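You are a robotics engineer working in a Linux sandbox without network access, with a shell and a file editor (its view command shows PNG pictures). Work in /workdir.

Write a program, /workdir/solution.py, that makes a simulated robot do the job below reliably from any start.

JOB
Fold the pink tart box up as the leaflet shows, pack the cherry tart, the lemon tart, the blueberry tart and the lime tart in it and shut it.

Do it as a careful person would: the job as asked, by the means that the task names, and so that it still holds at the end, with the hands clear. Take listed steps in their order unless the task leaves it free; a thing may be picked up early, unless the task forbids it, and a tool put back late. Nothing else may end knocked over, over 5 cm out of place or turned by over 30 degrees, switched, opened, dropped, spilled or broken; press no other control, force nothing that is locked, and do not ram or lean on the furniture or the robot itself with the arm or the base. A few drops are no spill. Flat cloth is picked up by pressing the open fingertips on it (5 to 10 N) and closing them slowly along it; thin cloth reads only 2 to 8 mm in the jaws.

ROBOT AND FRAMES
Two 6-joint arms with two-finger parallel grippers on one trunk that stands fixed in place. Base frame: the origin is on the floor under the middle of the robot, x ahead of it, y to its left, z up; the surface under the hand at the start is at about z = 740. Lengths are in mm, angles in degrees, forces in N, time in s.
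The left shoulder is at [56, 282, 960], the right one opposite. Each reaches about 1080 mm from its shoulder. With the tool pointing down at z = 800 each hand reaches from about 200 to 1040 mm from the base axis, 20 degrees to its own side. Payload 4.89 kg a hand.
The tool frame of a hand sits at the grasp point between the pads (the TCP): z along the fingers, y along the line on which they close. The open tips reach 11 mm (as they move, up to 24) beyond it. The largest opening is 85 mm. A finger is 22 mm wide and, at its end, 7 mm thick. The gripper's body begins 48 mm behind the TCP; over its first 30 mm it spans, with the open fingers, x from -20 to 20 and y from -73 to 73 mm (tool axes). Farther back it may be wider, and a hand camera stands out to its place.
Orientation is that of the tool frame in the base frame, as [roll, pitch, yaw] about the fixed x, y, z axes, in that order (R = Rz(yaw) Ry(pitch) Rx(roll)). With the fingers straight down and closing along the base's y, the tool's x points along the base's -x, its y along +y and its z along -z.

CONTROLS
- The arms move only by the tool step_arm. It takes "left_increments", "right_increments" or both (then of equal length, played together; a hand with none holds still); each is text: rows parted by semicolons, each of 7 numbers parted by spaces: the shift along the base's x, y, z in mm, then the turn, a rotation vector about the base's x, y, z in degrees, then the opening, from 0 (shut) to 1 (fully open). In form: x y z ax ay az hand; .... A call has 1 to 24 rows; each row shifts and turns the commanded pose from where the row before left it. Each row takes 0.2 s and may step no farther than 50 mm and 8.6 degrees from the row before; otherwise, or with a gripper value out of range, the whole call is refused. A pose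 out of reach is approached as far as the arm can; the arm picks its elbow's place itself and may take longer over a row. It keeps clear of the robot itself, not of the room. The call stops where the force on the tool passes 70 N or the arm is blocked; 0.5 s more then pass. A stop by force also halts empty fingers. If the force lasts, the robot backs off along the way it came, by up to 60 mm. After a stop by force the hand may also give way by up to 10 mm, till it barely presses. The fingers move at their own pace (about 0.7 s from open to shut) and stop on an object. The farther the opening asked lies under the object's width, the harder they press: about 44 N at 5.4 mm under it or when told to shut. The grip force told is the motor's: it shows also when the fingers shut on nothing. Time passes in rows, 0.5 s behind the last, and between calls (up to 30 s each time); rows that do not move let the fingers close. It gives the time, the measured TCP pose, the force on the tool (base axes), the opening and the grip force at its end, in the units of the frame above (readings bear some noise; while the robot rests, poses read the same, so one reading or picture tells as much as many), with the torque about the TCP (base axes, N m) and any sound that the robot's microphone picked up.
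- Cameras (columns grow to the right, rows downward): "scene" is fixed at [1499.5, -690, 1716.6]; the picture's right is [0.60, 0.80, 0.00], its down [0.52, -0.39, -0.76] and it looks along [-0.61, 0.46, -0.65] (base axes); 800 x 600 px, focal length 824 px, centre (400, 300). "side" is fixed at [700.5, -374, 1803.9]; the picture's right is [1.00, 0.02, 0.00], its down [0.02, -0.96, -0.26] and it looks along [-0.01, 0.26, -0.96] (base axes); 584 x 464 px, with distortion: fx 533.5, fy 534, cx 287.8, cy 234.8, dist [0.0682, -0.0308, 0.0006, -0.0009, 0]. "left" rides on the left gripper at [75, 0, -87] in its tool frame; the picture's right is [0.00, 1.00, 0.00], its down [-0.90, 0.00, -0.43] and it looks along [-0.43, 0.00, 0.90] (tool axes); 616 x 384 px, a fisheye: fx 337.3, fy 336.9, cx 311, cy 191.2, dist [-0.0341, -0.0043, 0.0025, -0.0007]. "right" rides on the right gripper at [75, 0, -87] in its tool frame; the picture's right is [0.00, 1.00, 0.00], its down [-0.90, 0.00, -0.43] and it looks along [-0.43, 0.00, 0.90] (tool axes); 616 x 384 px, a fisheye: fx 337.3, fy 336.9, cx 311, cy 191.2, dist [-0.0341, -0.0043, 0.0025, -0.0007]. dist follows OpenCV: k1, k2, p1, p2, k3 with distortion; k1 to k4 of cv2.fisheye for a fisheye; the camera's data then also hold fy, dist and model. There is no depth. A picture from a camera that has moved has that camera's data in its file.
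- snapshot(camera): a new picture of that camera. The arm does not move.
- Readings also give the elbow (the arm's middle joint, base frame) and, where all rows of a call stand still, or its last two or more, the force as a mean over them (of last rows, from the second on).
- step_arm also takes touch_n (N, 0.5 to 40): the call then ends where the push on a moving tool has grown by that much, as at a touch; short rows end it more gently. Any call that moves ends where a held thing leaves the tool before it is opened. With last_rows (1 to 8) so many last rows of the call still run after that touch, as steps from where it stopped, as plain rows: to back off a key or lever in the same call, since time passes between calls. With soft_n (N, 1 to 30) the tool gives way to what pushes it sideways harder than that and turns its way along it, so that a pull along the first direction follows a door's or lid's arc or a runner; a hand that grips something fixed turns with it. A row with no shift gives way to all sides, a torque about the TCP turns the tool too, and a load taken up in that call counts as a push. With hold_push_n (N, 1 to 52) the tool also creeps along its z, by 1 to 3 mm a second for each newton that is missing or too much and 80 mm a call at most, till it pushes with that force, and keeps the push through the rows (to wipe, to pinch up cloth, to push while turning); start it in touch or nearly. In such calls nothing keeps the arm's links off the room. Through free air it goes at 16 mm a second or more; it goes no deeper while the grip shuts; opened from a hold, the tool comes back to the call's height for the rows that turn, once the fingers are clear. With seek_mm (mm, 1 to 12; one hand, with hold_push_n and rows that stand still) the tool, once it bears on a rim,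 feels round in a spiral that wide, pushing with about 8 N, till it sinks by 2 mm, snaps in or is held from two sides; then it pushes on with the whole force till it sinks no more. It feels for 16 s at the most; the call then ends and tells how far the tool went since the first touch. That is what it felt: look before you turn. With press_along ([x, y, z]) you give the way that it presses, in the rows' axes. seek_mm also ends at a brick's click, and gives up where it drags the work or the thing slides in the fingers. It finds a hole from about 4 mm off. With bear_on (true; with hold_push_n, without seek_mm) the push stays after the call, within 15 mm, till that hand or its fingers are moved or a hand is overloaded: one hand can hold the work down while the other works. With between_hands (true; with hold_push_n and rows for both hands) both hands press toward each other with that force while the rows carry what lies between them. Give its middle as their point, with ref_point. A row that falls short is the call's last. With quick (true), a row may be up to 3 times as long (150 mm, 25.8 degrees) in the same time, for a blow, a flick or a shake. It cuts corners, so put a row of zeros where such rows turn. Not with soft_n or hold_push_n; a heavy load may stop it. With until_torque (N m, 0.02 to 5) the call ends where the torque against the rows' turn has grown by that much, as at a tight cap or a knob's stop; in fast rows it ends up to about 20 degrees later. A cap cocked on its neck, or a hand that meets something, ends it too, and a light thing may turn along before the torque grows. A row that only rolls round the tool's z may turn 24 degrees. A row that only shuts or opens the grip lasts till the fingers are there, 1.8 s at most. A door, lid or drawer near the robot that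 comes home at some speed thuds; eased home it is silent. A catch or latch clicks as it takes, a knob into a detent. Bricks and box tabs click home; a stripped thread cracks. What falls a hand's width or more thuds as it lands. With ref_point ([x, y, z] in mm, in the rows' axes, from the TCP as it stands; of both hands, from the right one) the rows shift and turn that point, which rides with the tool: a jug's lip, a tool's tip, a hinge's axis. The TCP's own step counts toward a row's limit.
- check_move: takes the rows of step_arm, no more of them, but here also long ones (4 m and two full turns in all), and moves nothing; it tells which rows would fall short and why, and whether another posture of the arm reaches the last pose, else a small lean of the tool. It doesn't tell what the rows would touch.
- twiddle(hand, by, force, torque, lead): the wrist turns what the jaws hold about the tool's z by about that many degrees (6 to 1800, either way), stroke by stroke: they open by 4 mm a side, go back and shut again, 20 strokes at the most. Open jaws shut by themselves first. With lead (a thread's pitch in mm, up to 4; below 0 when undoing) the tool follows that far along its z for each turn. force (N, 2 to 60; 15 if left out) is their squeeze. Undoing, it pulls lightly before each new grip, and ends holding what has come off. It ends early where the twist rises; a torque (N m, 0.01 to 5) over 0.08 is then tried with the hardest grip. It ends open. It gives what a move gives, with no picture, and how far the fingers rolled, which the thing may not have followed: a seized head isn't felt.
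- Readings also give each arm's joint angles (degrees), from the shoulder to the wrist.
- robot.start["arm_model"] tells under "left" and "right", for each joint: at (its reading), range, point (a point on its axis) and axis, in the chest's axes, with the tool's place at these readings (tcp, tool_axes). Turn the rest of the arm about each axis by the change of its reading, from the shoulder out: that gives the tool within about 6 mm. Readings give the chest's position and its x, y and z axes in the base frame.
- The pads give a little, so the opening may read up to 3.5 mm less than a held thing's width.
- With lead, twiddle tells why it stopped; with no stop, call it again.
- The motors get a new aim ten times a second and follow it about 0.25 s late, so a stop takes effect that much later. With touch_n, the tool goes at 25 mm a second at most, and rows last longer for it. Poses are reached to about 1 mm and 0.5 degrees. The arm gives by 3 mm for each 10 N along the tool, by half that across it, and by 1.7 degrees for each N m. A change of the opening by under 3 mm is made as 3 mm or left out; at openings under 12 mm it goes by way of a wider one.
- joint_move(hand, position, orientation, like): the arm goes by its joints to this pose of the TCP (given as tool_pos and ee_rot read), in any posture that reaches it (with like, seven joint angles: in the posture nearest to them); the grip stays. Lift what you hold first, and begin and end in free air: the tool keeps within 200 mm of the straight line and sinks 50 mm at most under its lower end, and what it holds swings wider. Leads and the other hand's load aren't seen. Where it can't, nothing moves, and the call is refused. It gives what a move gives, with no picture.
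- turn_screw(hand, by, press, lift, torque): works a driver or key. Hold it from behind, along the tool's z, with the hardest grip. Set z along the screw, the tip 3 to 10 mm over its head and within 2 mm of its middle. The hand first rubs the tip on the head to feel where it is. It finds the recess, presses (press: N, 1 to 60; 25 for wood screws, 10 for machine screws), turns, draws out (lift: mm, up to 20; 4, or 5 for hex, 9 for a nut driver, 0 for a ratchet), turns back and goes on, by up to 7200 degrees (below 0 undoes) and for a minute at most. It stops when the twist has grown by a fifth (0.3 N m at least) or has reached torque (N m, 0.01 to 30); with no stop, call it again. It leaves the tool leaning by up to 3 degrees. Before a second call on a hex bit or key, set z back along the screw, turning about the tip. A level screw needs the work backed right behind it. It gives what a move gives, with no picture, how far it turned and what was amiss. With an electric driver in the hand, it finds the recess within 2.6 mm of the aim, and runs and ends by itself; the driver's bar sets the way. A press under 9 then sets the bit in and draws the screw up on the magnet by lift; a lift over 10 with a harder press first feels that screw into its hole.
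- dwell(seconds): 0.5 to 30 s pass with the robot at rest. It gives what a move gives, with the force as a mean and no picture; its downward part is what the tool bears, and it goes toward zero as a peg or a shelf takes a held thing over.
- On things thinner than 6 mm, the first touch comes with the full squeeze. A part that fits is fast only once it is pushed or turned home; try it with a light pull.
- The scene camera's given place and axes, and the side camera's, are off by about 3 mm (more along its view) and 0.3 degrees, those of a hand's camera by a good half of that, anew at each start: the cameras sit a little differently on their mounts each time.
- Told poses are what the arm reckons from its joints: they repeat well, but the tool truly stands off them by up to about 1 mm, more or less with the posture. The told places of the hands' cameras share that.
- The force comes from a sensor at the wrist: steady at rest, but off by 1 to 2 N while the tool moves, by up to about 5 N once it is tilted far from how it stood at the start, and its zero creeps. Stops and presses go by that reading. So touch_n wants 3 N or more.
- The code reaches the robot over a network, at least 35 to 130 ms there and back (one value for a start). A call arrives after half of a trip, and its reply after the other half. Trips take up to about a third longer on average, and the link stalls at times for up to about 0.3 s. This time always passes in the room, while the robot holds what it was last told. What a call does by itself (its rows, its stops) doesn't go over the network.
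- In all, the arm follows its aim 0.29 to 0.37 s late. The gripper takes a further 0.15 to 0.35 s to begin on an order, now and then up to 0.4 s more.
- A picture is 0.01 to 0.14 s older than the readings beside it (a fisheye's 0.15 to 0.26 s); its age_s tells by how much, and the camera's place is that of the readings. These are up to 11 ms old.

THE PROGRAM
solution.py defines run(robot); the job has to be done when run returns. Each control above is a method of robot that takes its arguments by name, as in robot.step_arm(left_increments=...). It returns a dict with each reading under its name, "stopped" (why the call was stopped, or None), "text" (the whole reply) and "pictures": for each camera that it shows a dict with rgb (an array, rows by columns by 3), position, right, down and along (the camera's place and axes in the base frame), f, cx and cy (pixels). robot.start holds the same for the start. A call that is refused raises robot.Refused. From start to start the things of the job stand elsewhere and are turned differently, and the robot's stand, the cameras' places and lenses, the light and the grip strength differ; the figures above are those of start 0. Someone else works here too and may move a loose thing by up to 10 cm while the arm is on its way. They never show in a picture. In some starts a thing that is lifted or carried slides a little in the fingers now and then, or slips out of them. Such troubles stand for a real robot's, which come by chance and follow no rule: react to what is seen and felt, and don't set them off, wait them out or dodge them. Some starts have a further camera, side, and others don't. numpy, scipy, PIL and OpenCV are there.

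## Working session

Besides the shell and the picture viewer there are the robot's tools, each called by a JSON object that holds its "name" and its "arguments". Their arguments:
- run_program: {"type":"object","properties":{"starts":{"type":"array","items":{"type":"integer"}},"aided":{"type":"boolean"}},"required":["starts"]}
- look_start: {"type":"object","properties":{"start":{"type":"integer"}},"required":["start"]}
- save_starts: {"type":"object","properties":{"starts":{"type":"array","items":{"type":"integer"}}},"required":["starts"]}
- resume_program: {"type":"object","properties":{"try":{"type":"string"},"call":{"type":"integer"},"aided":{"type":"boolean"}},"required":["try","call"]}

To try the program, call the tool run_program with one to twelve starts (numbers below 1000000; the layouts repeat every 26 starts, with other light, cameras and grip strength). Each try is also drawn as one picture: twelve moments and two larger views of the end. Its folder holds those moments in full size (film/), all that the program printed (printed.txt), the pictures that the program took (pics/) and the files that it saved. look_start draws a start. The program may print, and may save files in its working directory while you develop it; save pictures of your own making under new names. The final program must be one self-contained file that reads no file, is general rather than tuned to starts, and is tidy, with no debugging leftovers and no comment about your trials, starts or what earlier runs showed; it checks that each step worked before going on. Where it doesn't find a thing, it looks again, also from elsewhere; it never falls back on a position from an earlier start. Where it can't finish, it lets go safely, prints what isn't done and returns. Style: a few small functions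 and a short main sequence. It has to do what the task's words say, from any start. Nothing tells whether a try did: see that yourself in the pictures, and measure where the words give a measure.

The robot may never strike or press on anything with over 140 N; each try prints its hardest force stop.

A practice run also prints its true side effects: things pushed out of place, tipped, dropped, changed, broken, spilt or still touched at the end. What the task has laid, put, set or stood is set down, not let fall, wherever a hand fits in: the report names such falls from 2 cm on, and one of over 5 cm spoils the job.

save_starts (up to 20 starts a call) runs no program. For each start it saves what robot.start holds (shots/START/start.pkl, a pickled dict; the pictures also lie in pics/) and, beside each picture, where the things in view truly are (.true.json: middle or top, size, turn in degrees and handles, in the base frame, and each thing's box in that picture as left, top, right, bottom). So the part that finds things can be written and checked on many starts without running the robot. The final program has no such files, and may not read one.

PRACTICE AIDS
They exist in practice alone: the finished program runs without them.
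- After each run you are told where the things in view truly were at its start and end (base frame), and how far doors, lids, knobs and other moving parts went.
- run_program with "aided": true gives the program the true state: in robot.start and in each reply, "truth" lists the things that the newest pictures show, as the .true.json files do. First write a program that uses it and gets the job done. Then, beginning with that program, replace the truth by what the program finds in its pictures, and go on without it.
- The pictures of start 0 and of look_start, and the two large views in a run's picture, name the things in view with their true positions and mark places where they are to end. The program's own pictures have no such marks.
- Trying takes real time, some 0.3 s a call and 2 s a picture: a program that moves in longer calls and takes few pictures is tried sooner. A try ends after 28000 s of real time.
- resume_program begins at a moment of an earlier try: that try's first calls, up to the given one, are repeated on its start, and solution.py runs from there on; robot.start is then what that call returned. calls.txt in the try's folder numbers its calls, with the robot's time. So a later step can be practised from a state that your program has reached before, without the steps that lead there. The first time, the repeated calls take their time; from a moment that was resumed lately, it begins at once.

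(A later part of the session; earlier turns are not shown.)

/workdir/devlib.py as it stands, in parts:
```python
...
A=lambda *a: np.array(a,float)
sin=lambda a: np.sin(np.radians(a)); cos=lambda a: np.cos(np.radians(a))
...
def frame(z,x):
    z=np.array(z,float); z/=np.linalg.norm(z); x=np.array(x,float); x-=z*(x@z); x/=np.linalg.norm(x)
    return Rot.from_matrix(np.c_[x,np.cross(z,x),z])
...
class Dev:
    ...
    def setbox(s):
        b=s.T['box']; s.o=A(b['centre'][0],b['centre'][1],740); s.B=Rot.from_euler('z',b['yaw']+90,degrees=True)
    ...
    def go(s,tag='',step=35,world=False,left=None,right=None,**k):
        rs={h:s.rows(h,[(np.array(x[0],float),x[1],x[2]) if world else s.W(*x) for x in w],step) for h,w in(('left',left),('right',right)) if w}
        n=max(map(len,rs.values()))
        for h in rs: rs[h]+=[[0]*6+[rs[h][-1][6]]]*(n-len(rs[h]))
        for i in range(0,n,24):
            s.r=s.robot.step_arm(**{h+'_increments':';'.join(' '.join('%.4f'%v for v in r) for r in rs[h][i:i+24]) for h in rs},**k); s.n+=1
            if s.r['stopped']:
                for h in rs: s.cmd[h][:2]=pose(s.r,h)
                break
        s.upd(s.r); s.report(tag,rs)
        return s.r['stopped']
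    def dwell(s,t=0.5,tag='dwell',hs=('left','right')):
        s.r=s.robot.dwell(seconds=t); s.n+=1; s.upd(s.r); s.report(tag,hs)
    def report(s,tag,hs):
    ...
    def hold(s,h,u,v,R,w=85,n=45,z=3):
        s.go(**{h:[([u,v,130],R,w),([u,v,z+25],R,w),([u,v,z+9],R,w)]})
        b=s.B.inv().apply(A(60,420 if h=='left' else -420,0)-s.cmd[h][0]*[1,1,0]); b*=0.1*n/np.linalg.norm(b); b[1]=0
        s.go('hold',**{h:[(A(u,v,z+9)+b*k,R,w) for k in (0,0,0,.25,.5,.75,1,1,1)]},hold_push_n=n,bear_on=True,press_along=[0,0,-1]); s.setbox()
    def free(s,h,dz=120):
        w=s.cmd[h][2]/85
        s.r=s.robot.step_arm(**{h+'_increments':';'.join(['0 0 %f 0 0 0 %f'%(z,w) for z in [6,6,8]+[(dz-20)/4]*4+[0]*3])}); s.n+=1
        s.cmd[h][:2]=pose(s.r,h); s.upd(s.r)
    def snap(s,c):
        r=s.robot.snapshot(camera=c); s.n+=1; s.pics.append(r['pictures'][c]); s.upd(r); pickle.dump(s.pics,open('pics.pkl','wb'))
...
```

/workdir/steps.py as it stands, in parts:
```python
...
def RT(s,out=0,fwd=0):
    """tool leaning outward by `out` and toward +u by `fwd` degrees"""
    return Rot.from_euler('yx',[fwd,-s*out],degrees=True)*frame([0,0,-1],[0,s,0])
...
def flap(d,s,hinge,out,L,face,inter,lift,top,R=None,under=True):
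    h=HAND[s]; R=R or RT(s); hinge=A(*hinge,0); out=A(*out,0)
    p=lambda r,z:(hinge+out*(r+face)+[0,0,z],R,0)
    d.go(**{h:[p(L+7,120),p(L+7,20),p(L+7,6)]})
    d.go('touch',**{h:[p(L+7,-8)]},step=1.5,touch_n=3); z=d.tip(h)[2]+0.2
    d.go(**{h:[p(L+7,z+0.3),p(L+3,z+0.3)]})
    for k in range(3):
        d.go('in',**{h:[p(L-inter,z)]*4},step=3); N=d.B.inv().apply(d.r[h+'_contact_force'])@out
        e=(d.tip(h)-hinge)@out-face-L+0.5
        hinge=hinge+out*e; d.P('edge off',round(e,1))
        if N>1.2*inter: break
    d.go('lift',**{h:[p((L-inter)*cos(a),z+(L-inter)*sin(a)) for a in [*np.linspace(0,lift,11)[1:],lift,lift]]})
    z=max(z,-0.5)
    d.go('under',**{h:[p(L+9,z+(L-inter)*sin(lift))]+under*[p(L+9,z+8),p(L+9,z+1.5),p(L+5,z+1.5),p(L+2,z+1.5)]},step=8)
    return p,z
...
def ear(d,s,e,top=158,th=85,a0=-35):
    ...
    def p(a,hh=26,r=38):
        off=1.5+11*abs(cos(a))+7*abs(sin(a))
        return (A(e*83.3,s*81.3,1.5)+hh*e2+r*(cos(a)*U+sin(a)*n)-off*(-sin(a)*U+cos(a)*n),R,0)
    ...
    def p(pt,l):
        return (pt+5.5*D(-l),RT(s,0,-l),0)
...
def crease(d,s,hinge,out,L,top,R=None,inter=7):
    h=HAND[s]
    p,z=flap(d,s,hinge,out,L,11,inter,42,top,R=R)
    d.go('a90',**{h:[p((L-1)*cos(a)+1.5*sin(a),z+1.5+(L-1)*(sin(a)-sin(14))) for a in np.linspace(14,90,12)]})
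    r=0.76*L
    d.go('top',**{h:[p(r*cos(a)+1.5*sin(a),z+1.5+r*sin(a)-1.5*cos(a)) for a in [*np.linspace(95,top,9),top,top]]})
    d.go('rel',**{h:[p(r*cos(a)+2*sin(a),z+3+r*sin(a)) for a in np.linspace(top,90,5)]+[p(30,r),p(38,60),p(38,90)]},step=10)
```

```bash
cd /workdir && echo ------- && cat kin.py && echo ------- && cat cam.py && echo ------ && cat truth.py && cat L && ls
```

```text
-------
import numpy as np
from scipy.spatial.transform import Rotation as Rot
Z=np.array([0,0,1.])
def links(s,p,R):
    """capsules (a,b,r) of arm s (+1 left) with the TCP at p,R (matrix); None if out of reach"""
    base=np.array([60,420.*s,960]); z=R[:,2]; w=p-242*z; d=w-base; r=np.hypot(d[0],d[1])
    if r<140: return None
    h=np.arctan2(d[1],d[0])+s*np.arcsin(134/r)
    f=np.array([np.cos(h),np.sin(h),0]); out=s*np.cross(Z,f)
    l=s*np.cross(z,out); l/=np.linalg.norm(l)
    w2=w-100*l; w1=w2+127*out
    a,b=(w1-base)@f,w1[2]-960; D=np.hypot(a,b)
    if D>816: return None
    q=np.arctan2(b,a)+np.arccos((425**2+D*D-392**2)/(850*D))
    e=base+425*(np.cos(q)*f+np.sin(q)*Z)
    cam=p+R@[75,0,-95]
    return [(base-138*out,e-138*out,55),(e-138*out,e-27*out,55),(e-7*out,w1,38),(w1+20*out,w2,40),(w2-20*l,w,40),(w-20*z,p-95*z,42),(cam,cam,28),(p+R@[0,50,-70],p+R@[0,-50,-70],23)],D
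def leafpts(c,yaw):
    R=Rot.from_euler('z',yaw,degrees=True)
    return np.array(c[:2]+[740.]),R
def leafdist(P,c,yaw,run=151):
    o,R=leafpts(c,yaw); q=R.inv().apply(P-o)+[0,96.5,0]
    L=np.hypot(run,265); e=np.array([0,run,265])/L; n=np.array([0,-265,run])/L
    t=q@e
    return np.sqrt(np.maximum(abs(q[:,0])-210,0)**2+(t-np.clip(t,0,L))**2+(q@n)**2)
def clear(caps,c,yaw):
    t=np.linspace(0,1,25)[:,None]
    return [leafdist(a+(b-a)*t,c,yaw).min()-r for a,b,r in caps]
-------
import numpy as np, cv2
def project(c,P):
    P=np.asarray(P,float)-np.array(c['position'])
    x,y,z=P@np.array(c['right']),P@np.array(c['down']),P@np.array(c['along'])
    m=c.get('model'); k=c.get('dist')
    if m=='fisheye':
        r=np.hypot(x,y)+1e-9; t=np.arctan2(r,z); td=t*(1+k[0]*t**2+k[1]*t**4+k[2]*t**6+k[3]*t**8)
        a,b=x/r*td,y/r*td
    else:
        a,b=x/z,y/z
        if m=='radial':
            r2=a*a+b*b; s=1+k[0]*r2+k[1]*r2**2+k[4]*r2**3
            a,b=a*s+2*k[2]*a*b+k[3]*(r2+2*a*a), b*s+k[2]*(r2+2*b*b)+2*k[3]*a*b
    return np.stack([c['f']*a+c['cx'],c.get('fy',c['f'])*b+c['cy']],-1)
def ortho(c,o,ang,ur,vr,z,s):
    u=np.arange(ur[0],ur[1],1/s); v=np.arange(vr[1],vr[0],-1/s)
    U,V=np.meshgrid(u,v); ca,sa=np.cos(np.radians(ang)),np.sin(np.radians(ang))
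    P=np.stack([o[0]+U*ca-V*sa,o[1]+U*sa+V*ca,U*0+z],-1)
    q=project(c,P).astype(np.float32)-0.5
    return cv2.remap(c['rgb'],q[...,0],q[...,1],cv2.INTER_CUBIC)
------
import json,glob,pickle
def load(s):
    th={}
    for f in glob.glob(f'shots/{s}/pics/*.true.json'):
        for t in json.load(open(f))['things']: th[t['name']]=t
    if s%26==15: th.setdefault('box leaflet',dict(centre=[905,90,873],yaw=-42))
    return th,pickle.load(open(f'shots/{s}/start.pkl','rb'))
#!/bin/bash
D=$(ls -d /workdir/runs/* | tail -1); echo $D; date; tail -n ${1:-200} $D/log.txt
L
cam.py
devlib.py
exp.py
exp_nudge.py
kin.py
pics
runs
shots
solution.py
start0
steps.py
summ.py
t.py
truth.py
```

View /workdir/start0/pics/000_scene.png

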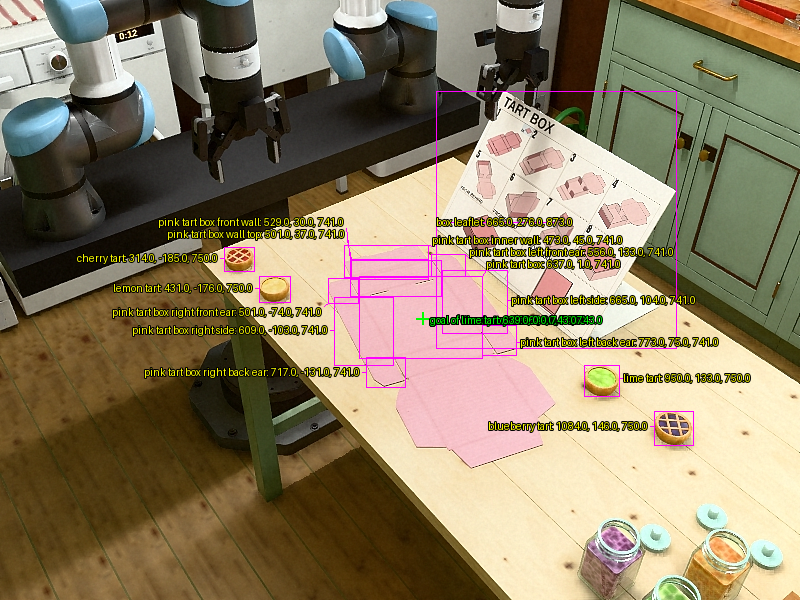

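```bash
cd /workdir && ls runs | tail -5 && ls runs/030* runs/029* runs/029*/film && ./L 20 | cut -c1-600
```

```text
026_start13
027_start13
028_start13
029_start13
030_start13
runs/029_start13:
calls.txt
film
film.png
log.txt
pics
pics.pkl
printed.txt
solution.py

runs/029_start13/film:
00_209s.png
01_221s.png
02_233s.png
03_248s.png
04_264s.png
05_278s.png
06_278s.png
07_296s.png
08_311s.png
09_329s.png
10_347s.png
11_347s.png

runs/030_start13:
calls.txt
film
film.png
log.txt
pics
pics.pkl
printed.txt
solution.py
/workdir/runs/030_start13
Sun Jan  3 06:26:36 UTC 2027
    [] [('left', [624.0, -90.1, 862.4], array([623., -94., 767.]), [29.2, 40.8, 0.0, 78.1, 123.8, 81.3, -60.3])]
    ['left hand out of reach, approached as far as the arm can: row 6 (row 6: joint 3 at its end (1 is at the shoulder); short by 8.0 mm and 0.0 degrees)'] [('left', [801.6, -94.7, 921.9], array([809., -95., 924.]), [26.1, 73.0, 0.0, 5.3, 78.8, 89.5, -67.9]), ('right', [677.1, -226.8, 892.1], array([ 795., -285.,  924.]), [5.5, 27.6, 0.0, 93.4, 121.0, 90.0, -80.6])]
    [] [('left', [801.2, -105.9, 760.9], array([ 809., -107.,  763.]), [24.2, 70.4, 0.0, 35.8, 109.9, 80.1, -69.4])]
    [] [('left', [800.8, -105.8, 753.4], array([ 805., -106.,  763.]), [24.3, 71.0, 0.0, 35.9, 110.7, 80.4, -69.3])]
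112 hold l[212.1 45.2 2.9] w86/2 F[-3 3 46] | 0 0 2 -94 0 
    [] [('right', [689.2, -234.5, 803.0], array([ 808., -293.,  834.]), [4.6, 36.0, 0.0, 95.5, 131.4, 90.0, -81.4])]
```

```bash
cd /workdir && python - <<'E'
s=open('devlib.py').read()
s=s.replace("""            if s.r['stopped']:
                for h in rs""","""            if 'out of reach' in s.r['text']:
                s.report('REACH '+tag,rs); raise SystemError('reach')
            if s.r['stopped']:
                for h in rs""")
s=s.replace("[([u,v,130],R,w),([u,v,z+25],R,w)","[([u,v,z+85],R,w),([u,v,z+25],R,w)")
s=s.replace("def free(s,h,dz=120)","def free(s,h,dz=100)")
open('devlib.py','w').write(s)
s=open('steps.py').read()
s=s.replace("p(L+7,120)","p(L+7,85)")
open('steps.py','w').write(s)
E
cat > exp.py <<'E'
def run(robot):
    d=Dev(robot); d.n=106
    d.show=('llw','rlw','lf','l','bw','f')
    d.snap('right'); d.setbox()
    d.free('left'); d.go(left=[([170,50,90],RT(1),0)],right=[([220,-130,160],RT(-1),0)]); d.snap('right'); d.setbox()
    d.hold('left',220,45,RT(1,10)); crease(d,-1,(232,-76.7),(0,-1),44.3,188)
    d.free('left'); d.go(left=[([220,130,90],RT(1),0)])
    d.hold('right',220,-40,RT(-1,10)); crease(d,1,(232,76.7),(0,1),44.3,188)
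    d.free('right'); d.go(right=[([330,-30,120],frame([0,0,-1],[1,0,0]),0)] if 0 else [([300,-130,120],RT(-1),0)]); d.snap('right'); d.snap('scene')
E
cat devlib.py steps.py exp.py > solution.py
```

```text
(no output)
```

{"name": "resume_program", "arguments": {"try": "028_start13", "call": 106, "aided": true}}

```text
start 13: the program ran to its end; ended at 306 s after 32 calls; force stops 0; side effects: none; picture: runs/031_start13/film.png
truly, at the start (base frame, mm): pink tart box middle [590.0, -87.0, 741.0], turned -91.0 degrees; cherry tart middle [318.0, -133.0, 750.0], turned -30.0 degrees; pink tart box inside top [592.0, -87.0, 743.0], turned -91.0 degrees; lemon tart middle [339.0, 32.0, 750.0], turned -57.0 degrees; blueberry tart middle [1019.0, -149.0, 750.0], turned -27.0 degrees; lime tart middle [1024.0, 45.0, 750.0], turned -154.0 degrees; box leaflet middle [700.0, 241.0, 873.0], turned -3.0 degrees; pink tart box left side middle [592.0, 20.0, 741.0], turned to -0.0 degrees (shut 90.0, open 0.0); pink tart box left back ear middle [704.0, 18.0, 741.0], turned to 0.0 degrees (shut 90.0, open 0.0); pink tart box left front ear middle [480.0, 22.0, 741.0], turned to -0.0 degrees (shut 90.0, open 0.0); pink tart box right side middle [588.0, -194.0, 741.0], turned to -0.0 degrees (shut 90.0, open 0.0); pink tart box right front ear middle [476.0, -192.0, 741.0], turned to -0.0 degrees (shut 90.0, open 0.0); pink tart box right back ear middle [700.0, -196.0, 741.0], turned to 0.0 degrees (shut 90.0, open 0.0); pink tart box front wall middle [478.0, -85.0, 741.0], turned to -0.0 degrees (shut 90.0, open 0.0); pink tart box left lid wing middle [815.0, 5.0, 741.0], turned to 0.0 degrees (shut 90.0, open 0.0); pink tart box back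 wall middle [702.0, -89.0, 741.0], turned to -0.0 degrees (shut 90.0, open 0.0)
truly, at the end (base frame, mm): pink tart box middle [583.0, -137.0, 742.0], turned -94.0 degrees; cherry tart middle [318.0, -133.0, 750.0], turned -30.0 degrees; pink tart box inside top [585.0, -137.0, 743.0], turned -94.0 degrees; lemon tart middle [339.0, 32.0, 750.0], turned -57.0 degrees; blueberry tart middle [1019.0, -149.0, 750.0], turned -27.0 degrees; lime tart middle [1024.0, 45.0, 750.0], turned -154.0 degrees; pink tart box left lid wing middle [811.0, -78.0, 761.0], turned to 92.9 degrees (shut 90.0, open 0.0); pink tart box right lid wing middle [799.0, -230.0, 761.0], turned to 93.0 degrees (shut 90.0, open 0.0); pink tart box lid middle [802.0, -154.0, 741.0], turned to 0.0 degrees (shut 90.0, open 0.0); pink tart box left back ear middle [677.0, -90.0, 767.0], turned to 76.2 degrees (shut 90.0, open 0.0); pink tart box lid flap middle [904.0, -161.0, 742.0], turned to 0.1 degrees (shut 90.0, open 0.0); pink tart box back wall middle [695.0, -146.0, 742.0], turned to -0.0 degrees (shut 90.0, open 0.0); pink tart box right back ear middle [669.0, -198.0, 767.0], turned to 76.3 degrees (shut 90.0, open 0.0); pink tart box left side middle [589.0, -56.0, 767.0], turned to 89.2 degrees (shut 90.0, open 0.0); box leaflet middle [700.0, 241.0, 873.0], turned -3.0 degrees; pink tart box right side middle [577.0, -219.0, 767.0], turned to 89.2 degrees (shut 90.0, open 0.0)
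truly, parts that move: pink tart box left side turns from 90 (shut) to 0 (open) degrees: -0 at the start, -0 to 89.2 on the way, 89.2 at the end; pink tart box left back ear turns from 90 (shut) to 0 (open) degrees: 0 at the start, 0 to 76.2 on the way, 76.2 at the end; pink tart box left front ear turns from 90 (shut) to 0 (open) degrees: -0 at the start, -0 to -0 on the way, -0 at the end; pink tart box right side turns from 90 (shut) to 0 (open) degrees: -0 at the start, -0 to 89.2 on the way, 89.2 at the end; pink tart box right front ear turns from 90 (shut) to 0 (open) degrees: -0 at the start, -0 to -0 on the way, -0 at the end; pink tart box right back ear turns from 90 (shut) to 0 (open) degrees: 0 at the start, 0 to 76.3 on the way, 76.3 at the end; pink tart box front wall turns from 90 (shut) to 0 (open) degrees: -0 at the start, -0 to 89.4 on the way, 89.4 at the end; pink tart box left lid wing turns from 90 (shut) to 0 (open) degrees: 0 at the start, 0 to 172 on the way, 92.9 at the end
```

```bash
cd /workdir && ./L
```

```text
/workdir/runs/031_start13
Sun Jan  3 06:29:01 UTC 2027
112 hold l[219.1 44.9 2.9] w86/1 F[-1 2 44] | 0 0 2 -94 0 
114 touch r[231.6 -139.3 -7.4] w0/18 F[0 -1 1] | 0 0 2 -94 0 
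116 in r[232.5 -131.1 -6.2] w0/11 F[-4 -15 4] | 0 0 2 -94 0 
edge off -0.4
117 lift r[232.6 -122.2 21.1] w0/11 F[-2 -18 7] | 0 0 2 -94 0 rlw=39
118 under r[232.6 -133.8 1.3] w0/17 F[-0 -1 0] | 0 0 2 -94 0 rlw=16
119 a90 r[233.0 -90.2 34.9] w0/11 F[1 -5 0] | 0 0 2 -94 0 rlw=90
120 top r[232.8 -54.5 7.0] w0/11 F[-5 -7 17] | 0 0 2 -94 0 rlw=172
121 rel r[231.6 -126.2 90.1] w0/17 F[-0 -1 0] | 0 0 2 -94 0 rlw=93
125 hold r[219.5 -40.2 3.8] w86/1 F[0 0 44] | -1 -0 2 -94 0 rlw=93
127 touch l[232.1 138.7 -1.2] w0/15 F[0 1 1] | 0 0 2 -94 0 rlw=93
129 in l[231.8 130.9 -0.7] w0/11 F[-3 13 2] | 0 0 2 -94 0 rlw=93
edge off -0.6
130 lift l[232.4 120.7 26.7] w0/12 F[-2 15 6] | -0 1 2 -94 0 llw=40 rlw=93
131 under l[231.1 133.9 0.1] w0/15 F[0 0 0] | -0 1 2 -94 0 llw=16 rlw=93
132 a90 l[231.9 90.0 34.5] w0/12 F[-0 4 3] | -0 1 2 -94 0 llw=89 rlw=93
133 top l[231.4 53.3 5.9] w0/11 F[-4 4 14] | -0 1 2 -94 0 llw=172 rlw=93
134 rel l[232.0 125.8 89.1] w0/15 F[-0 0 0] | -0 1 2 -94 0 llw=93 rlw=93
```

```bash
cd /workdir && tail -3 runs/031_start13/calls.txt | cut -c1-150 && cat >> steps.py <<'E'
def drag(d,h,u,v,R,du,dv,dyaw=0):
    d.hold(h,u,v,R,n=15)
    d.go('drag',**{h:[([u+du,v+dv,12],Rot.from_euler('z',dyaw,degrees=True)*R,85)]*3},step=8,hold_push_n=15,press_along=[0,0,-1]); d.free(h)
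def lidpt(be,ga,a,b,v):
    """point a along the lid from its hinge and b off its inner face"""
    t=be+ga
    return A(87+50.8*cos(be)+a*cos(t)-b*sin(t),v,1.5+50.8*sin(be)+a*sin(t)+b*cos(t))
def raise_lid(d):
    R=lambda t:Rot.from_euler('y',25-t,degrees=True)*frame([0,0,-1],[-1,0,0])
    p=lambda t,b=16,w=0,g=0:(lidpt(t,g,85,b,-76),R(t+g),w)
    d.go('over',right=[p(0,90,30),p(0,16,30)])
    d.go('pinch',right=[p(0)]*6)
    for tt in((5,10,15,20,25,30),(36,42,48,54,60),(66,72,78,84,90,90)):
        d.go('up',right=[p(t) for t in tt])
    d.go('open',right=[p(t) for t in (82,74,66,58,50)]+[p(50,16,30)]*5+[p(50,80,30)])
E
cat > exp.py <<'E'
def run(robot):
    d=Dev(robot); d.n=138
    d.show=('llw','rlw','lf','l','bw','f','rbe','lbe')
    d.snap('right'); d.setbox()
    d.go(left=[([100,150,120],RT(1),0)])
    drag(d,'right',165,0,RT(-1),-70,0); d.go(right=[([300,-60,110],RT(-1),0)]); d.snap('right'); d.setbox()
    d.hold('left',190,20,RT(1,10)); crease(d,-1,(300.3,-10),(1,0),44.7,188,R=frame([0,0,-1],[1,0,0]))
    d.go(right=[([300,-130,120],RT(-1),0)])
    d.free('left'); d.hold('left',-45,35,RT(1,10),w=0); raise_lid(d)
    d.snap('right'); d.snap('scene'); d.dwell()
E
cat devlib.py steps.py exp.py > solution.py
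```

```text
136 305.1 s step_arm
137 305.3 s snapshot
138 305.4 s snapshot
```

{"name": "resume_program", "arguments": {"try": "031_start13", "call": 138, "aided": true}}

```text
start 13: the program ran to its end; ended at 382 s after 32 calls; force stops 0; side effects: tart box is still touched; tart box roll is still touched; tart box inner is still touched; picture: runs/032_start13/film.png
truly, at the start (base frame, mm): pink tart box middle [590.0, -87.0, 741.0], turned -91.0 degrees; cherry tart middle [318.0, -133.0, 750.0], turned -30.0 degrees; pink tart box inside top [592.0, -87.0, 743.0], turned -91.0 degrees; lemon tart middle [339.0, 32.0, 750.0], turned -57.0 degrees; blueberry tart middle [1019.0, -149.0, 750.0], turned -27.0 degrees; lime tart middle [1024.0, 45.0, 750.0], turned -154.0 degrees; box leaflet middle [700.0, 241.0, 873.0], turned -3.0 degrees; pink tart box left side middle [592.0, 20.0, 741.0], turned to -0.0 degrees (shut 90.0, open 0.0); pink tart box left back ear middle [704.0, 18.0, 741.0], turned to 0.0 degrees (shut 90.0, open 0.0); pink tart box left front ear middle [480.0, 22.0, 741.0], turned to -0.0 degrees (shut 90.0, open 0.0); pink tart box right side middle [588.0, -194.0, 741.0], turned to -0.0 degrees (shut 90.0, open 0.0); pink tart box right front ear middle [476.0, -192.0, 741.0], turned to -0.0 degrees (shut 90.0, open 0.0); pink tart box right back ear middle [700.0, -196.0, 741.0], turned to 0.0 degrees (shut 90.0, open 0.0); pink tart box front wall middle [478.0, -85.0, 741.0], turned to -0.0 degrees (shut 90.0, open 0.0); pink tart box left lid wing middle [815.0, 5.0, 741.0], turned to 0.0 degrees (shut 90.0, open 0.0); pink tart box back wall middle [702.0, -89.0, 741.0], turned to -0.0 degrees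 (shut 90.0, open 0.0)
truly, at the end (base frame, mm): pink tart box middle [530.0, -132.0, 741.0], turned -94.0 degrees; cherry tart middle [318.0, -133.0, 750.0], turned -30.0 degrees; pink tart box inside top [532.0, -133.0, 743.0], turned -94.0 degrees; lemon tart middle [339.0, 32.0, 750.0], turned -57.0 degrees; blueberry tart middle [1019.0, -149.0, 750.0], turned -27.0 degrees; lime tart middle [1024.0, 45.0, 750.0], turned -154.0 degrees; pink tart box inner wall middle [451.0, -127.0, 769.0], turned to 102.2 degrees (shut 90.0, open 0.0); pink tart box front wall middle [444.0, -126.0, 767.0], turned to 89.6 degrees (shut 90.0, open 0.0); pink tart box wall top middle [447.0, -126.0, 793.0], turned to 76.8 degrees (shut 90.0, open 0.0); pink tart box left side middle [536.0, -50.0, 767.0], turned to 88.5 degrees (shut 90.0, open 0.0); pink tart box right lid wing middle [701.0, -222.0, 836.0], turned to 90.3 degrees (shut 90.0, open 0.0); pink tart box right side middle [524.0, -214.0, 767.0], turned to 88.5 degrees (shut 90.0, open 0.0); pink tart box left back ear middle [622.0, -85.0, 768.0], turned to 79.3 degrees (shut 90.0, open 0.0); pink tart box lid flap middle [758.0, -149.0, 893.0], turned to 93.2 degrees (shut 90.0, open 0.0); pink tart box right back ear middle [614.0, -193.0, 768.0], turned to 79.3 degrees (shut 90.0, open 0.0); pink tart box lid middle [719.0, -146.0, 820.0], turned to 26.1 degrees (shut 90.0, open 0.0)
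truly, parts that move: pink tart box left side turns from 90 (shut) to 0 (open) degrees: -0 at the start, -0 to 89.2 on the way, 88.5 at the end; pink tart box left back ear turns from 90 (shut) to 0 (open) degrees: 0 at the start, 0 to 79.3 on the way, 79.3 at the end; pink tart box left front ear turns from 90 (shut) to 0 (open) degrees: -0 at the start, -0 to 90.1 on the way, 89.9 at the end; pink tart box right side turns from 90 (shut) to 0 (open) degrees: -0 at the start, -0 to 89.2 on the way, 88.5 at the end; pink tart box right front ear turns from 90 (shut) to 0 (open) degrees: -0 at the start, -0 to -0 on the way, -0 at the end; pink tart box right back ear turns from 90 (shut) to 0 (open) degrees: 0 at the start, 0 to 80.4 on the way, 79.3 at the end; pink tart box front wall turns from 90 (shut) to 0 (open) degrees: -0 at the start, -0 to 89.6 on the way, 89.6 at the end; pink tart box left lid wing turns from 90 (shut) to 0 (open) degrees: 0 at the start, 0 to 172 on the way, 92.8 at the end
```

```bash
cd /workdir && ./L
```

```text
/workdir/runs/032_start13
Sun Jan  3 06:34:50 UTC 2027
142 hold r[165.3 -0.4 2.6] w86/1 F[-1 -3 14] | 0 0 1 -94 0 lbe=76 llw=93 rbe=76 rlw=93
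143 drag r[99.2 -0.9 1.9] w87/1 F[5 -2 13] | -51 0 1 -94 0 lbe=76 llw=93 rbe=76 rlw=93
148 hold l[188.9 21.2 2.9] w86/1 F[-0 4 43] | 0 0 2 -94 0 lbe=76 llw=93 rbe=76 rlw=93
150 touch r[363.1 -10.2 -0.2] w0/17 F[0 -0 1] | 0 0 2 -94 0 lbe=76 llw=93 rbe=76 rlw=93
152 in r[354.5 -10.0 2.4] w0/11 F[16 0 0] | 0 0 2 -95 0 lbe=76 llw=93 lf=3 rbe=76 rlw=93
edge off -1.0
153 lift r[342.8 -9.9 29.9] w0/11 F[12 -1 6] | 0 0 2 -95 0 lbe=76 llw=93 lf=44 rbe=76 rlw=93
154 under r[356.6 -9.0 1.8] w0/18 F[0 -1 1] | 0 0 2 -95 0 lbe=76 llw=93 lf=19 rbe=76 rlw=93
155 a90 r[312.2 -8.9 34.8] w0/11 F[3 -0 1] | 0 0 2 -95 0 lbe=76 llw=93 lf=91 rbe=76 rlw=93
156 top r[276.6 -8.5 7.0] w0/11 F[-2 -2 20] | 0 0 2 -95 0 lbe=76 llw=93 lf=172 rbe=76 rlw=93
157 rel r[348.2 -9.6 90.2] w0/17 F[0 -1 -0] | 0 0 2 -95 0 lbe=76 llw=93 lf=93 rbe=76 rlw=93
161 hold l[-45.1 34.9 2.9] w0/12 F[-4 6 45] | -1 1 1 -95 0 lbe=76 rbe=76 rlw=93
162 over r[223.2 -76.1 17.0] w31/0 F[-1 -1 -0] | 0 0 1 -95 0 lbe=76 lf=93 rlw=93
163 pinch r[223.1 -76.5 16.9] w3/16 F[-1 -1 -0] | 0 -1 1 -95 0 lbe=76 lf=93 rlw=90
164 up r[195.8 -75.7 81.3] w3/16 F[-4 0 -8] | 0 0 2 -94 1 l=19 lf=93 rbe=77 rlw=90
165 up r[142.0 -76.6 126.6] w3/16 F[3 -2 -7] | 0 -1 10 -94 5 l=47 lf=93 rbe=78 rlw=91
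166 up r[73.5 -78.3 137.7] w3/16 F[7 -4 -5] | -3 -2 17 -96 10 l=74 lf=93 rbe=80 rlw=91
167 open r[113.4 -75.9 156.8] w30/0 F[-0 -1 2] | 1 0 1 -94 0 lbe=79 lf=93 rbe=79 rlw=90
170 dwell l[-43.6 32.6 3.0] w0/11 F[-1 3 45] r[113.4 -75.9 156.7] w30/0 F[-0 -1 2] | 1 0 1 -94 0 lbe=79 l=26 lf=93 rbe=79 rlw=90
```

View /workdir/runs/032_start13/film.png

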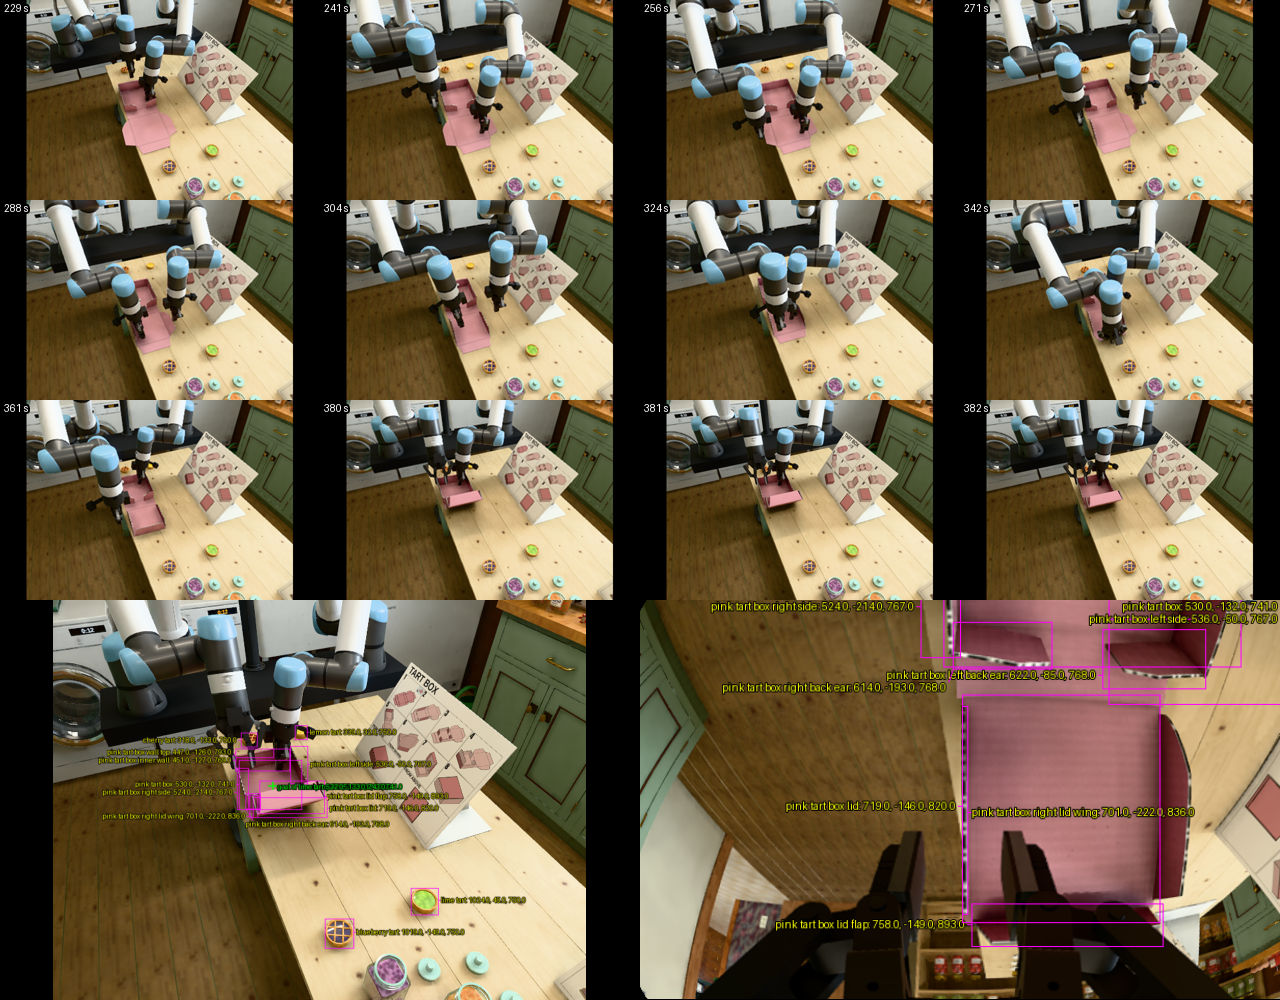

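```bash
cd /workdir
cat > exp.py <<'E'
def run(robot):
    d=Dev(robot); d.n=157
    d.show=('l','bw','f','rbe','lbe','rs','ls')
    d.snap('right'); d.setbox()
    d.go(right=[([300,-130,120],RT(-1),0),([120,-130,120],RT(-1),0)])
    d.free('left'); d.hold('left',220,45,RT(1,10)); ear(d,-1,1,top=190,th=89,a0=50)
    d.free('left'); d.go(left=[([150,130,110],RT(1),0)]); d.hold('right',220,-40,RT(-1,10)); ear(d,1,1,top=190,th=89,a0=50)
    d.free('right'); d.hold('left',-20,25,RT(1,10),w=0); raise_lid(d)
    d.snap('right'); d.snap('scene'); d.dwell()
E
cat devlib.py steps.py exp.py > solution.py
```

```text
(no output)
```

{"name": "resume_program", "arguments": {"try": "032_start13", "call": 157, "aided": true}}

```text
start 13: the program ran to its end; ended at 421 s after 29 calls; force stops 0; side effects: tart box is still touched; picture: runs/033_start13/film.png
truly, at the start (base frame, mm): pink tart box middle [590.0, -87.0, 741.0], turned -91.0 degrees; cherry tart middle [318.0, -133.0, 750.0], turned -30.0 degrees; pink tart box inside top [592.0, -87.0, 743.0], turned -91.0 degrees; lemon tart middle [339.0, 32.0, 750.0], turned -57.0 degrees; blueberry tart middle [1019.0, -149.0, 750.0], turned -27.0 degrees; lime tart middle [1024.0, 45.0, 750.0], turned -154.0 degrees; box leaflet middle [700.0, 241.0, 873.0], turned -3.0 degrees; pink tart box left side middle [592.0, 20.0, 741.0], turned to -0.0 degrees (shut 90.0, open 0.0); pink tart box left back ear middle [704.0, 18.0, 741.0], turned to 0.0 degrees (shut 90.0, open 0.0); pink tart box left front ear middle [480.0, 22.0, 741.0], turned to -0.0 degrees (shut 90.0, open 0.0); pink tart box right side middle [588.0, -194.0, 741.0], turned to -0.0 degrees (shut 90.0, open 0.0); pink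 tart box right front ear middle [476.0, -192.0, 741.0], turned to -0.0 degrees (shut 90.0, open 0.0); pink tart box right back ear middle [700.0, -196.0, 741.0], turned to 0.0 degrees (shut 90.0, open 0.0); pink tart box front wall middle [478.0, -85.0, 741.0], turned to -0.0 degrees (shut 90.0, open 0.0); pink tart box left lid wing middle [815.0, 5.0, 741.0], turned to 0.0 degrees (shut 90.0, open 0.0); pink tart box back wall middle [702.0, -89.0, 741.0], turned to -0.0 degrees (shut 90.0, open 0.0)
truly, at the end (base frame, mm): pink tart box middle [526.0, -132.0, 741.0], turned -95.0 degrees; cherry tart middle [318.0, -133.0, 750.0], turned -30.0 degrees; pink tart box inside top [527.0, -132.0, 743.0], turned -95.0 degrees; lemon tart middle [339.0, 32.0, 750.0], turned -57.0 degrees; blueberry tart middle [1019.0, -149.0, 750.0], turned -27.0 degrees; lime tart middle [1024.0, 45.0, 750.0], turned -154.0 degrees; pink tart box left side middle [533.0, -50.0, 767.0], turned to 89.1 degrees (shut 90.0, open 0.0); pink tart box inner wall middle [446.0, -125.0, 767.0], turned to 90.0 degrees (shut 90.0, open 0.0); pink tart box front wall middle [439.0, -124.0, 767.0], turned to 89.4 degrees (shut 90.0, open 0.0); pink tart box wall top middle [443.0, -125.0, 793.0], turned to 89.2 degrees (shut 90.0, open 0.0); pink tart box left back ear middle [613.0, -86.0, 767.0], turned to 91.2 degrees (shut 90.0, open 0.0); pink tart box right side middle [519.0, -213.0, 767.0], turned to 89.1 degrees (shut 90.0, open 0.0); pink tart box right back ear middle [604.0, -192.0, 767.0], turned to 90.7 degrees (shut 90.0, open 0.0); pink tart box back wall middle [635.0, -141.0, 753.0], turned to 27.8 degrees (shut 90.0, open 0.0); pink tart box right lid wing middle [717.0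, -225.0, 821.0], turned to 90.4 degrees (shut 90.0, open 0.0); pink tart box lid middle [730.0, -149.0, 802.0], turned to -0.8 degrees (shut 90.0, open 0.0)
truly, parts that move: pink tart box left side turns from 90 (shut) to 0 (open) degrees: -0 at the start, -0 to 89.2 on the way, 89.1 at the end; pink tart box left back ear turns from 90 (shut) to 0 (open) degrees: 0 at the start, 0 to 172 on the way, 91.2 at the end; pink tart box left front ear turns from 90 (shut) to 0 (open) degrees: -0 at the start, -0 to -0 on the way, -0 at the end; pink tart box right side turns from 90 (shut) to 0 (open) degrees: -0 at the start, -0 to 89.2 on the way, 89.1 at the end; pink tart box right front ear turns from 90 (shut) to 0 (open) degrees: -0 at the start, -0 to -0 on the way, -0 at the end; pink tart box right back ear turns from 90 (shut) to 0 (open) degrees: 0 at the start, 0 to 172 on the way, 90.7 at the end; pink tart box front wall turns from 90 (shut) to 0 (open) degrees: -0 at the start, -0 to 89.4 on the way, 89.4 at the end; pink tart box left lid wing turns from 90 (shut) to 0 (open) degrees: 0 at the start, 0 to 92.9 on the way, 92.8 at the end
```

```bash
cd /workdir && ./L
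```

```text
/workdir/runs/033_start13
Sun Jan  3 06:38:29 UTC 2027
162 hold l[220.2 44.5 2.8] w86/0 F[-5 3 45] | -1 1 2 -95 0 lbe=76 ls=89 rbe=76 rs=89
164 ear90 r[90.3 -43.1 27.6] w0/17 F[0 -1 1] | 0 0 2 -95 0 lbe=76 ls=89 rbe=103 rs=89
165 eartop r[46.2 -68.8 29.3] w0/11 F[13 19 2] | -1 -7 3 -94 1 bw=-4 lbe=76 l=3 rbe=172 rs=89
166 earrel r[112.0 -56.1 96.4] w0/17 F[0 -1 0] | -1 -7 2 -94 0 lbe=76 ls=89 rbe=91 rs=89
170 hold r[218.6 -39.2 3.7] w86/0 F[0 0 44] | -2 -5 2 -94 0 lbe=76 ls=89 rbe=91 rs=89
172 ear90 l[92.0 43.8 27.4] w0/17 F[0 -0 -0] | 0 0 2 -94 0 lbe=99 ls=89 rbe=91 rs=89
173 eartop l[47.1 68.6 29.1] w0/12 F[15 -21 0] | -1 7 3 -95 1 bw=-6 lbe=172 ls=89 l=4 rbe=91
174 earrel l[113.0 57.3 96.2] w0/17 F[-0 0 0] | -1 7 2 -95 0 lbe=91 ls=89 rbe=91 rs=89
177 hold l[-20.5 24.7 3.0] w0/11 F[-4 4 45] | -1 5 1 -95 0 lbe=91 ls=89 rbe=91 rs=89
178 over r[222.6 -76.3 16.0] w30/0 F[-0 -1 0] | 0 0 1 -95 0 lbe=91 ls=89 rbe=91 rs=89
179 pinch r[222.7 -76.2 16.3] w3/16 F[-1 0 0] | 0 0 1 -95 0 lbe=91 ls=89 rbe=91 rs=89
180 up r[197.0 -76.4 82.1] w3/16 F[2 -2 -1] | 0 0 1 -95 0 lbe=91 ls=89 l=2 rbe=91 rs=89
181 up r[141.7 -76.4 126.6] w3/16 F[3 -1 2] | 0 0 1 -95 0 bw=58 lbe=91 ls=89 l=4 rs=89
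182 up r[71.8 -76.5 137.4] w3/16 F[1 1 5] | 0 0 1 -95 0 bw=88 lbe=91 ls=89 l=4 rs=89
183 open r[113.1 -76.1 155.7] w30/0 F[1 -0 1] | 0 0 1 -95 0 bw=28 lbe=91 ls=89 rbe=91 rs=89
186 dwell l[-19.3 19.3 3.1] w0/12 F[-4 4 44] r[113.3 -76.0 155.8] w30/0 F[1 0 1] | 0 0 1 -95 0 bw=28 lbe=91 ls=89 rbe=91 rs=89
```

```bash
cd /workdir && cat > exp.py <<'E'
def run(robot):
    d=Dev(robot); d.n=183
    d.show=('l','bw','lf','rlw','llw')
    d.snap('right'); d.setbox()
    p=lambda t,out=40,a=120,v=-55:(lidpt(min(t,88),max(t-88,0),a,-1.5-6*abs(sin(t)),v),RT(-1,out),0)
    d.go(right=[([150,-150,190],RT(-1,10),0),p(12,v=-130)]); 
    d.free('left'); d.hold('left',-81,30,RT(1,0,-25),w=0,n=25,z=55)
    d.go('rod',right=[p(12)],step=10)
    d.go('sweep',right=[p(t) for t in range(16,89,6)])
    for tt in ((94,100,106,112),(118,124,130),(135,140)):
        d.go('sweep',right=[p(t,np.interp(t,[100,140],[40,10])) for t in tt])
    d.free('left',30); d.go(left=[([-110,40,70],RT(1,5,-25),0)])
    for t in (145,150,155,160,163):
        d.go('sweep',right=[p(t,10)]*2)
    d.snap('left')
    for t in (166,169,172,175,178,180,181,182):
        d.go('sweep',right=[p(t,10)]*3)
        if d.r['right_contact_force'][2]>15: break
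    d.free('right'); d.snap('right'); d.snap('scene'); d.dwell(3)
E
cat devlib.py steps.py exp.py > solution.py
```

```text
(no output)
```

{"name": "resume_program", "arguments": {"try": "033_start13", "call": 183, "aided": true}}

```text
start 13: the program ran to its end; ended at 463 s after 25 calls; force stops 0; side effects: tart box lid is still touched; picture: runs/034_start13/film.png
truly, at the start (base frame, mm): pink tart box middle [590.0, -87.0, 741.0], turned -91.0 degrees; cherry tart middle [318.0, -133.0, 750.0], turned -30.0 degrees; pink tart box inside top [592.0, -87.0, 743.0], turned -91.0 degrees; lemon tart middle [339.0, 32.0, 750.0], turned -57.0 degrees; blueberry tart middle [1019.0, -149.0, 750.0], turned -27.0 degrees; lime tart middle [1024.0, 45.0, 750.0], turned -154.0 degrees; box leaflet middle [700.0, 241.0, 873.0], turned -3.0 degrees; pink tart box left side middle [592.0, 20.0, 741.0], turned to -0.0 degrees (shut 90.0, open 0.0); pink tart box left back ear middle [704.0, 18.0, 741.0], turned to 0.0 degrees (shut 90.0, open 0.0); pink tart box left front ear middle [480.0, 22.0, 741.0], turned to -0.0 degrees (shut 90.0, open 0.0); pink tart box right side middle [588.0, -194.0, 741.0], turned to -0.0 degrees (shut 90.0, open 0.0); pink tart box right front ear middle [476.0, -192.0, 741.0], turned to -0.0 degrees (shut 90.0, open 0.0); pink tart box right back ear middle [700.0, -196.0, 741.0], turned to 0.0 degrees (shut 90.0, open 0.0); pink tart box front wall middle [478.0, -85.0, 741.0], turned to -0.0 degrees (shut 90.0, open 0.0); pink tart box left lid wing middle [815.0, 5.0, 741.0], turned to 0.0 degrees (shut 90.0, open 0.0); pink tart box back wall middle [702.0, -89.0, 741.0], turned to -0.0 degrees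 (shut 90.0, open 0.0)
truly, at the end (base frame, mm): pink tart box middle [503.0, -133.0, 741.0], turned -104.0 degrees; cherry tart middle [318.0, -133.0, 750.0], turned -30.0 degrees; pink tart box inside top [504.0, -134.0, 743.0], turned -104.0 degrees; lemon tart middle [339.0, 32.0, 750.0], turned -57.0 degrees; blueberry tart middle [1019.0, -149.0, 750.0], turned -27.0 degrees; lime tart middle [1024.0, 45.0, 750.0], turned -154.0 degrees; pink tart box wall top middle [422.0, -113.0, 792.0], turned to 90.8 degrees (shut 90.0, open 0.0); pink tart box lid flap middle [481.0, -128.0, 898.0], turned to 93.1 degrees (shut 90.0, open 0.0); pink tart box front wall middle [418.0, -113.0, 767.0], turned to 89.4 degrees (shut 90.0, open 0.0); pink tart box inner wall middle [425.0, -114.0, 767.0], turned to 88.4 degrees (shut 90.0, open 0.0); pink tart box right lid wing middle [513.0, -215.0, 841.0], turned to 90.5 degrees (shut 90.0, open 0.0); pink tart box lid middle [548.0, -144.0, 852.0], turned to 56.7 degrees (shut 90.0, open 0.0); pink tart box left side middle [522.0, -54.0, 767.0], turned to 89.3 degrees (shut 90.0, open 0.0); pink tart box left lid wing middle [549.0, -66.0, 841.0], turned to 92.7 degrees (shut 90.0, open 0.0); pink tart box right side middle [483.0, -213.0, 767.0], turned to 89.3 degrees (shut 90.0, open 0.0); pink tart box right back ear middle [571.0, -205.0, 767.0], turned to 90.1 degrees (shut 90.0, open 0.0)
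truly, parts that move: pink tart box left side turns from 90 (shut) to 0 (open) degrees: -0 at the start, -0 to 89.3 on the way, 89.3 at the end; pink tart box left back ear turns from 90 (shut) to 0 (open) degrees: 0 at the start, 0 to 172 on the way, 91.2 at the end; pink tart box left front ear turns from 90 (shut) to 0 (open) degrees: -0 at the start, -0 to -0 on the way, -0 at the end; pink tart box right side turns from 90 (shut) to 0 (open) degrees: -0 at the start, -0 to 89.3 on the way, 89.3 at the end; pink tart box right front ear turns from 90 (shut) to 0 (open) degrees: -0 at the start, -0 to 90 on the way, 89.6 at the end; pink tart box right back ear turns from 90 (shut) to 0 (open) degrees: 0 at the start, 0 to 172 on the way, 90.1 at the end; pink tart box front wall turns from 90 (shut) to 0 (open) degrees: -0 at the start, -0 to 89.9 on the way, 89.4 at the end; pink tart box left lid wing turns from 90 (shut) to 0 (open) degrees: 0 at the start, 0 to 92.9 on the way, 92.7 at the end
```

```bash
cd /workdir && ./L
```

```text
/workdir/runs/034_start13
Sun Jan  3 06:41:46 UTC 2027
188 hold l[-80.8 29.5 53.3] w0/16 F[2 5 24] | -1 1 2 -95 0 lf=93 rlw=90
189 rod r[255.2 -55.9 35.2] w0/16 F[2 -4 2] | -0 1 1 -94 0 bw=28 llw=93 lf=93 rlw=90
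190 sweep r[100.7 -54.8 172.4] w0/16 F[1 -0 1] | 1 1 3 -93 1 llw=93 l=7 lf=93 rlw=90
191 sweep r[49.6 -54.8 167.4] w0/15 F[2 -1 1] | 1 1 4 -93 1 llw=93 l=22 lf=93 rlw=90
192 sweep r[16.3 -54.1 149.9] w0/16 F[2 -2 1] | 1 1 3 -93 1 llw=93 l=39 lf=93 rlw=90
193 sweep r[-0.3 -54.9 134.7] w0/16 F[1 -1 1] | 1 1 2 -93 1 llw=93 l=49 lf=93 rlw=90
196 sweep r[-6.9 -54.7 126.6] w0/16 F[1 -0 2] | -5 -0 1 -96 0 llw=93 l=52 lf=93 rlw=90
197 sweep r[-13.4 -54.8 117.2] w0/16 F[1 -1 1] | -6 -1 1 -97 0 llw=93 l=57 lf=93 rlw=90
198 sweep r[-18.6 -54.3 108.1] w0/16 F[0 -2 2] | -6 -1 1 -97 0 llw=93 l=62 lf=93 rlw=90
199 sweep r[-23.5 -55.0 98.0] w0/16 F[0 -1 1] | -7 -1 1 -97 0 llw=93 l=68 lf=93 rlw=90
200 sweep r[-25.2 -54.4 91.7] w0/16 F[-1 -1 1] | -7 -1 1 -98 0 llw=93 l=70 lf=93 rlw=90
202 sweep r[-27.5 -54.5 85.0] w0/15 F[1 -1 2] | -8 -1 1 -98 0 llw=93 l=74 lf=93 rlw=90
203 sweep r[-27.0 -54.3 83.6] w0/16 F[1 -3 13] | -8 -1 1 -98 0 llw=93 l=75 lf=92 rlw=90
204 sweep r[-26.3 -54.6 83.1] w0/11 F[4 -2 28] | -8 -1 1 -98 0 llw=93 l=76 lf=90 rlw=90
208 dwell l[-110.2 39.1 70.5] w0/17 F[-0 0 0] r[-30.1 -54.7 172.2] w0/16 F[-0 -0 1] | -22 -4 1 -104 0 llw=93 l=57 lf=93 rlw=90
```

```bash
cd /workdir && ls runs/034*/pics; python -c "
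from PIL import Image
import glob
f=sorted(glob.glob('runs/034*/pics/*.png'))
ims=[Image.open(x) for x in f if 'left' in x][-1:]+[Image.open(x) for x in f if 'right' in x][-1:]
o=Image.new('RGB',(1232,384)); [o.paste(i,(616*k,0)) for k,i in enumerate(ims)]; o.save('v.png')"
```

```text
236_right.json
236_right.png
254_left.json
254_left.png
260_right.json
260_right.png
261_scene.json
261_scene.png
```

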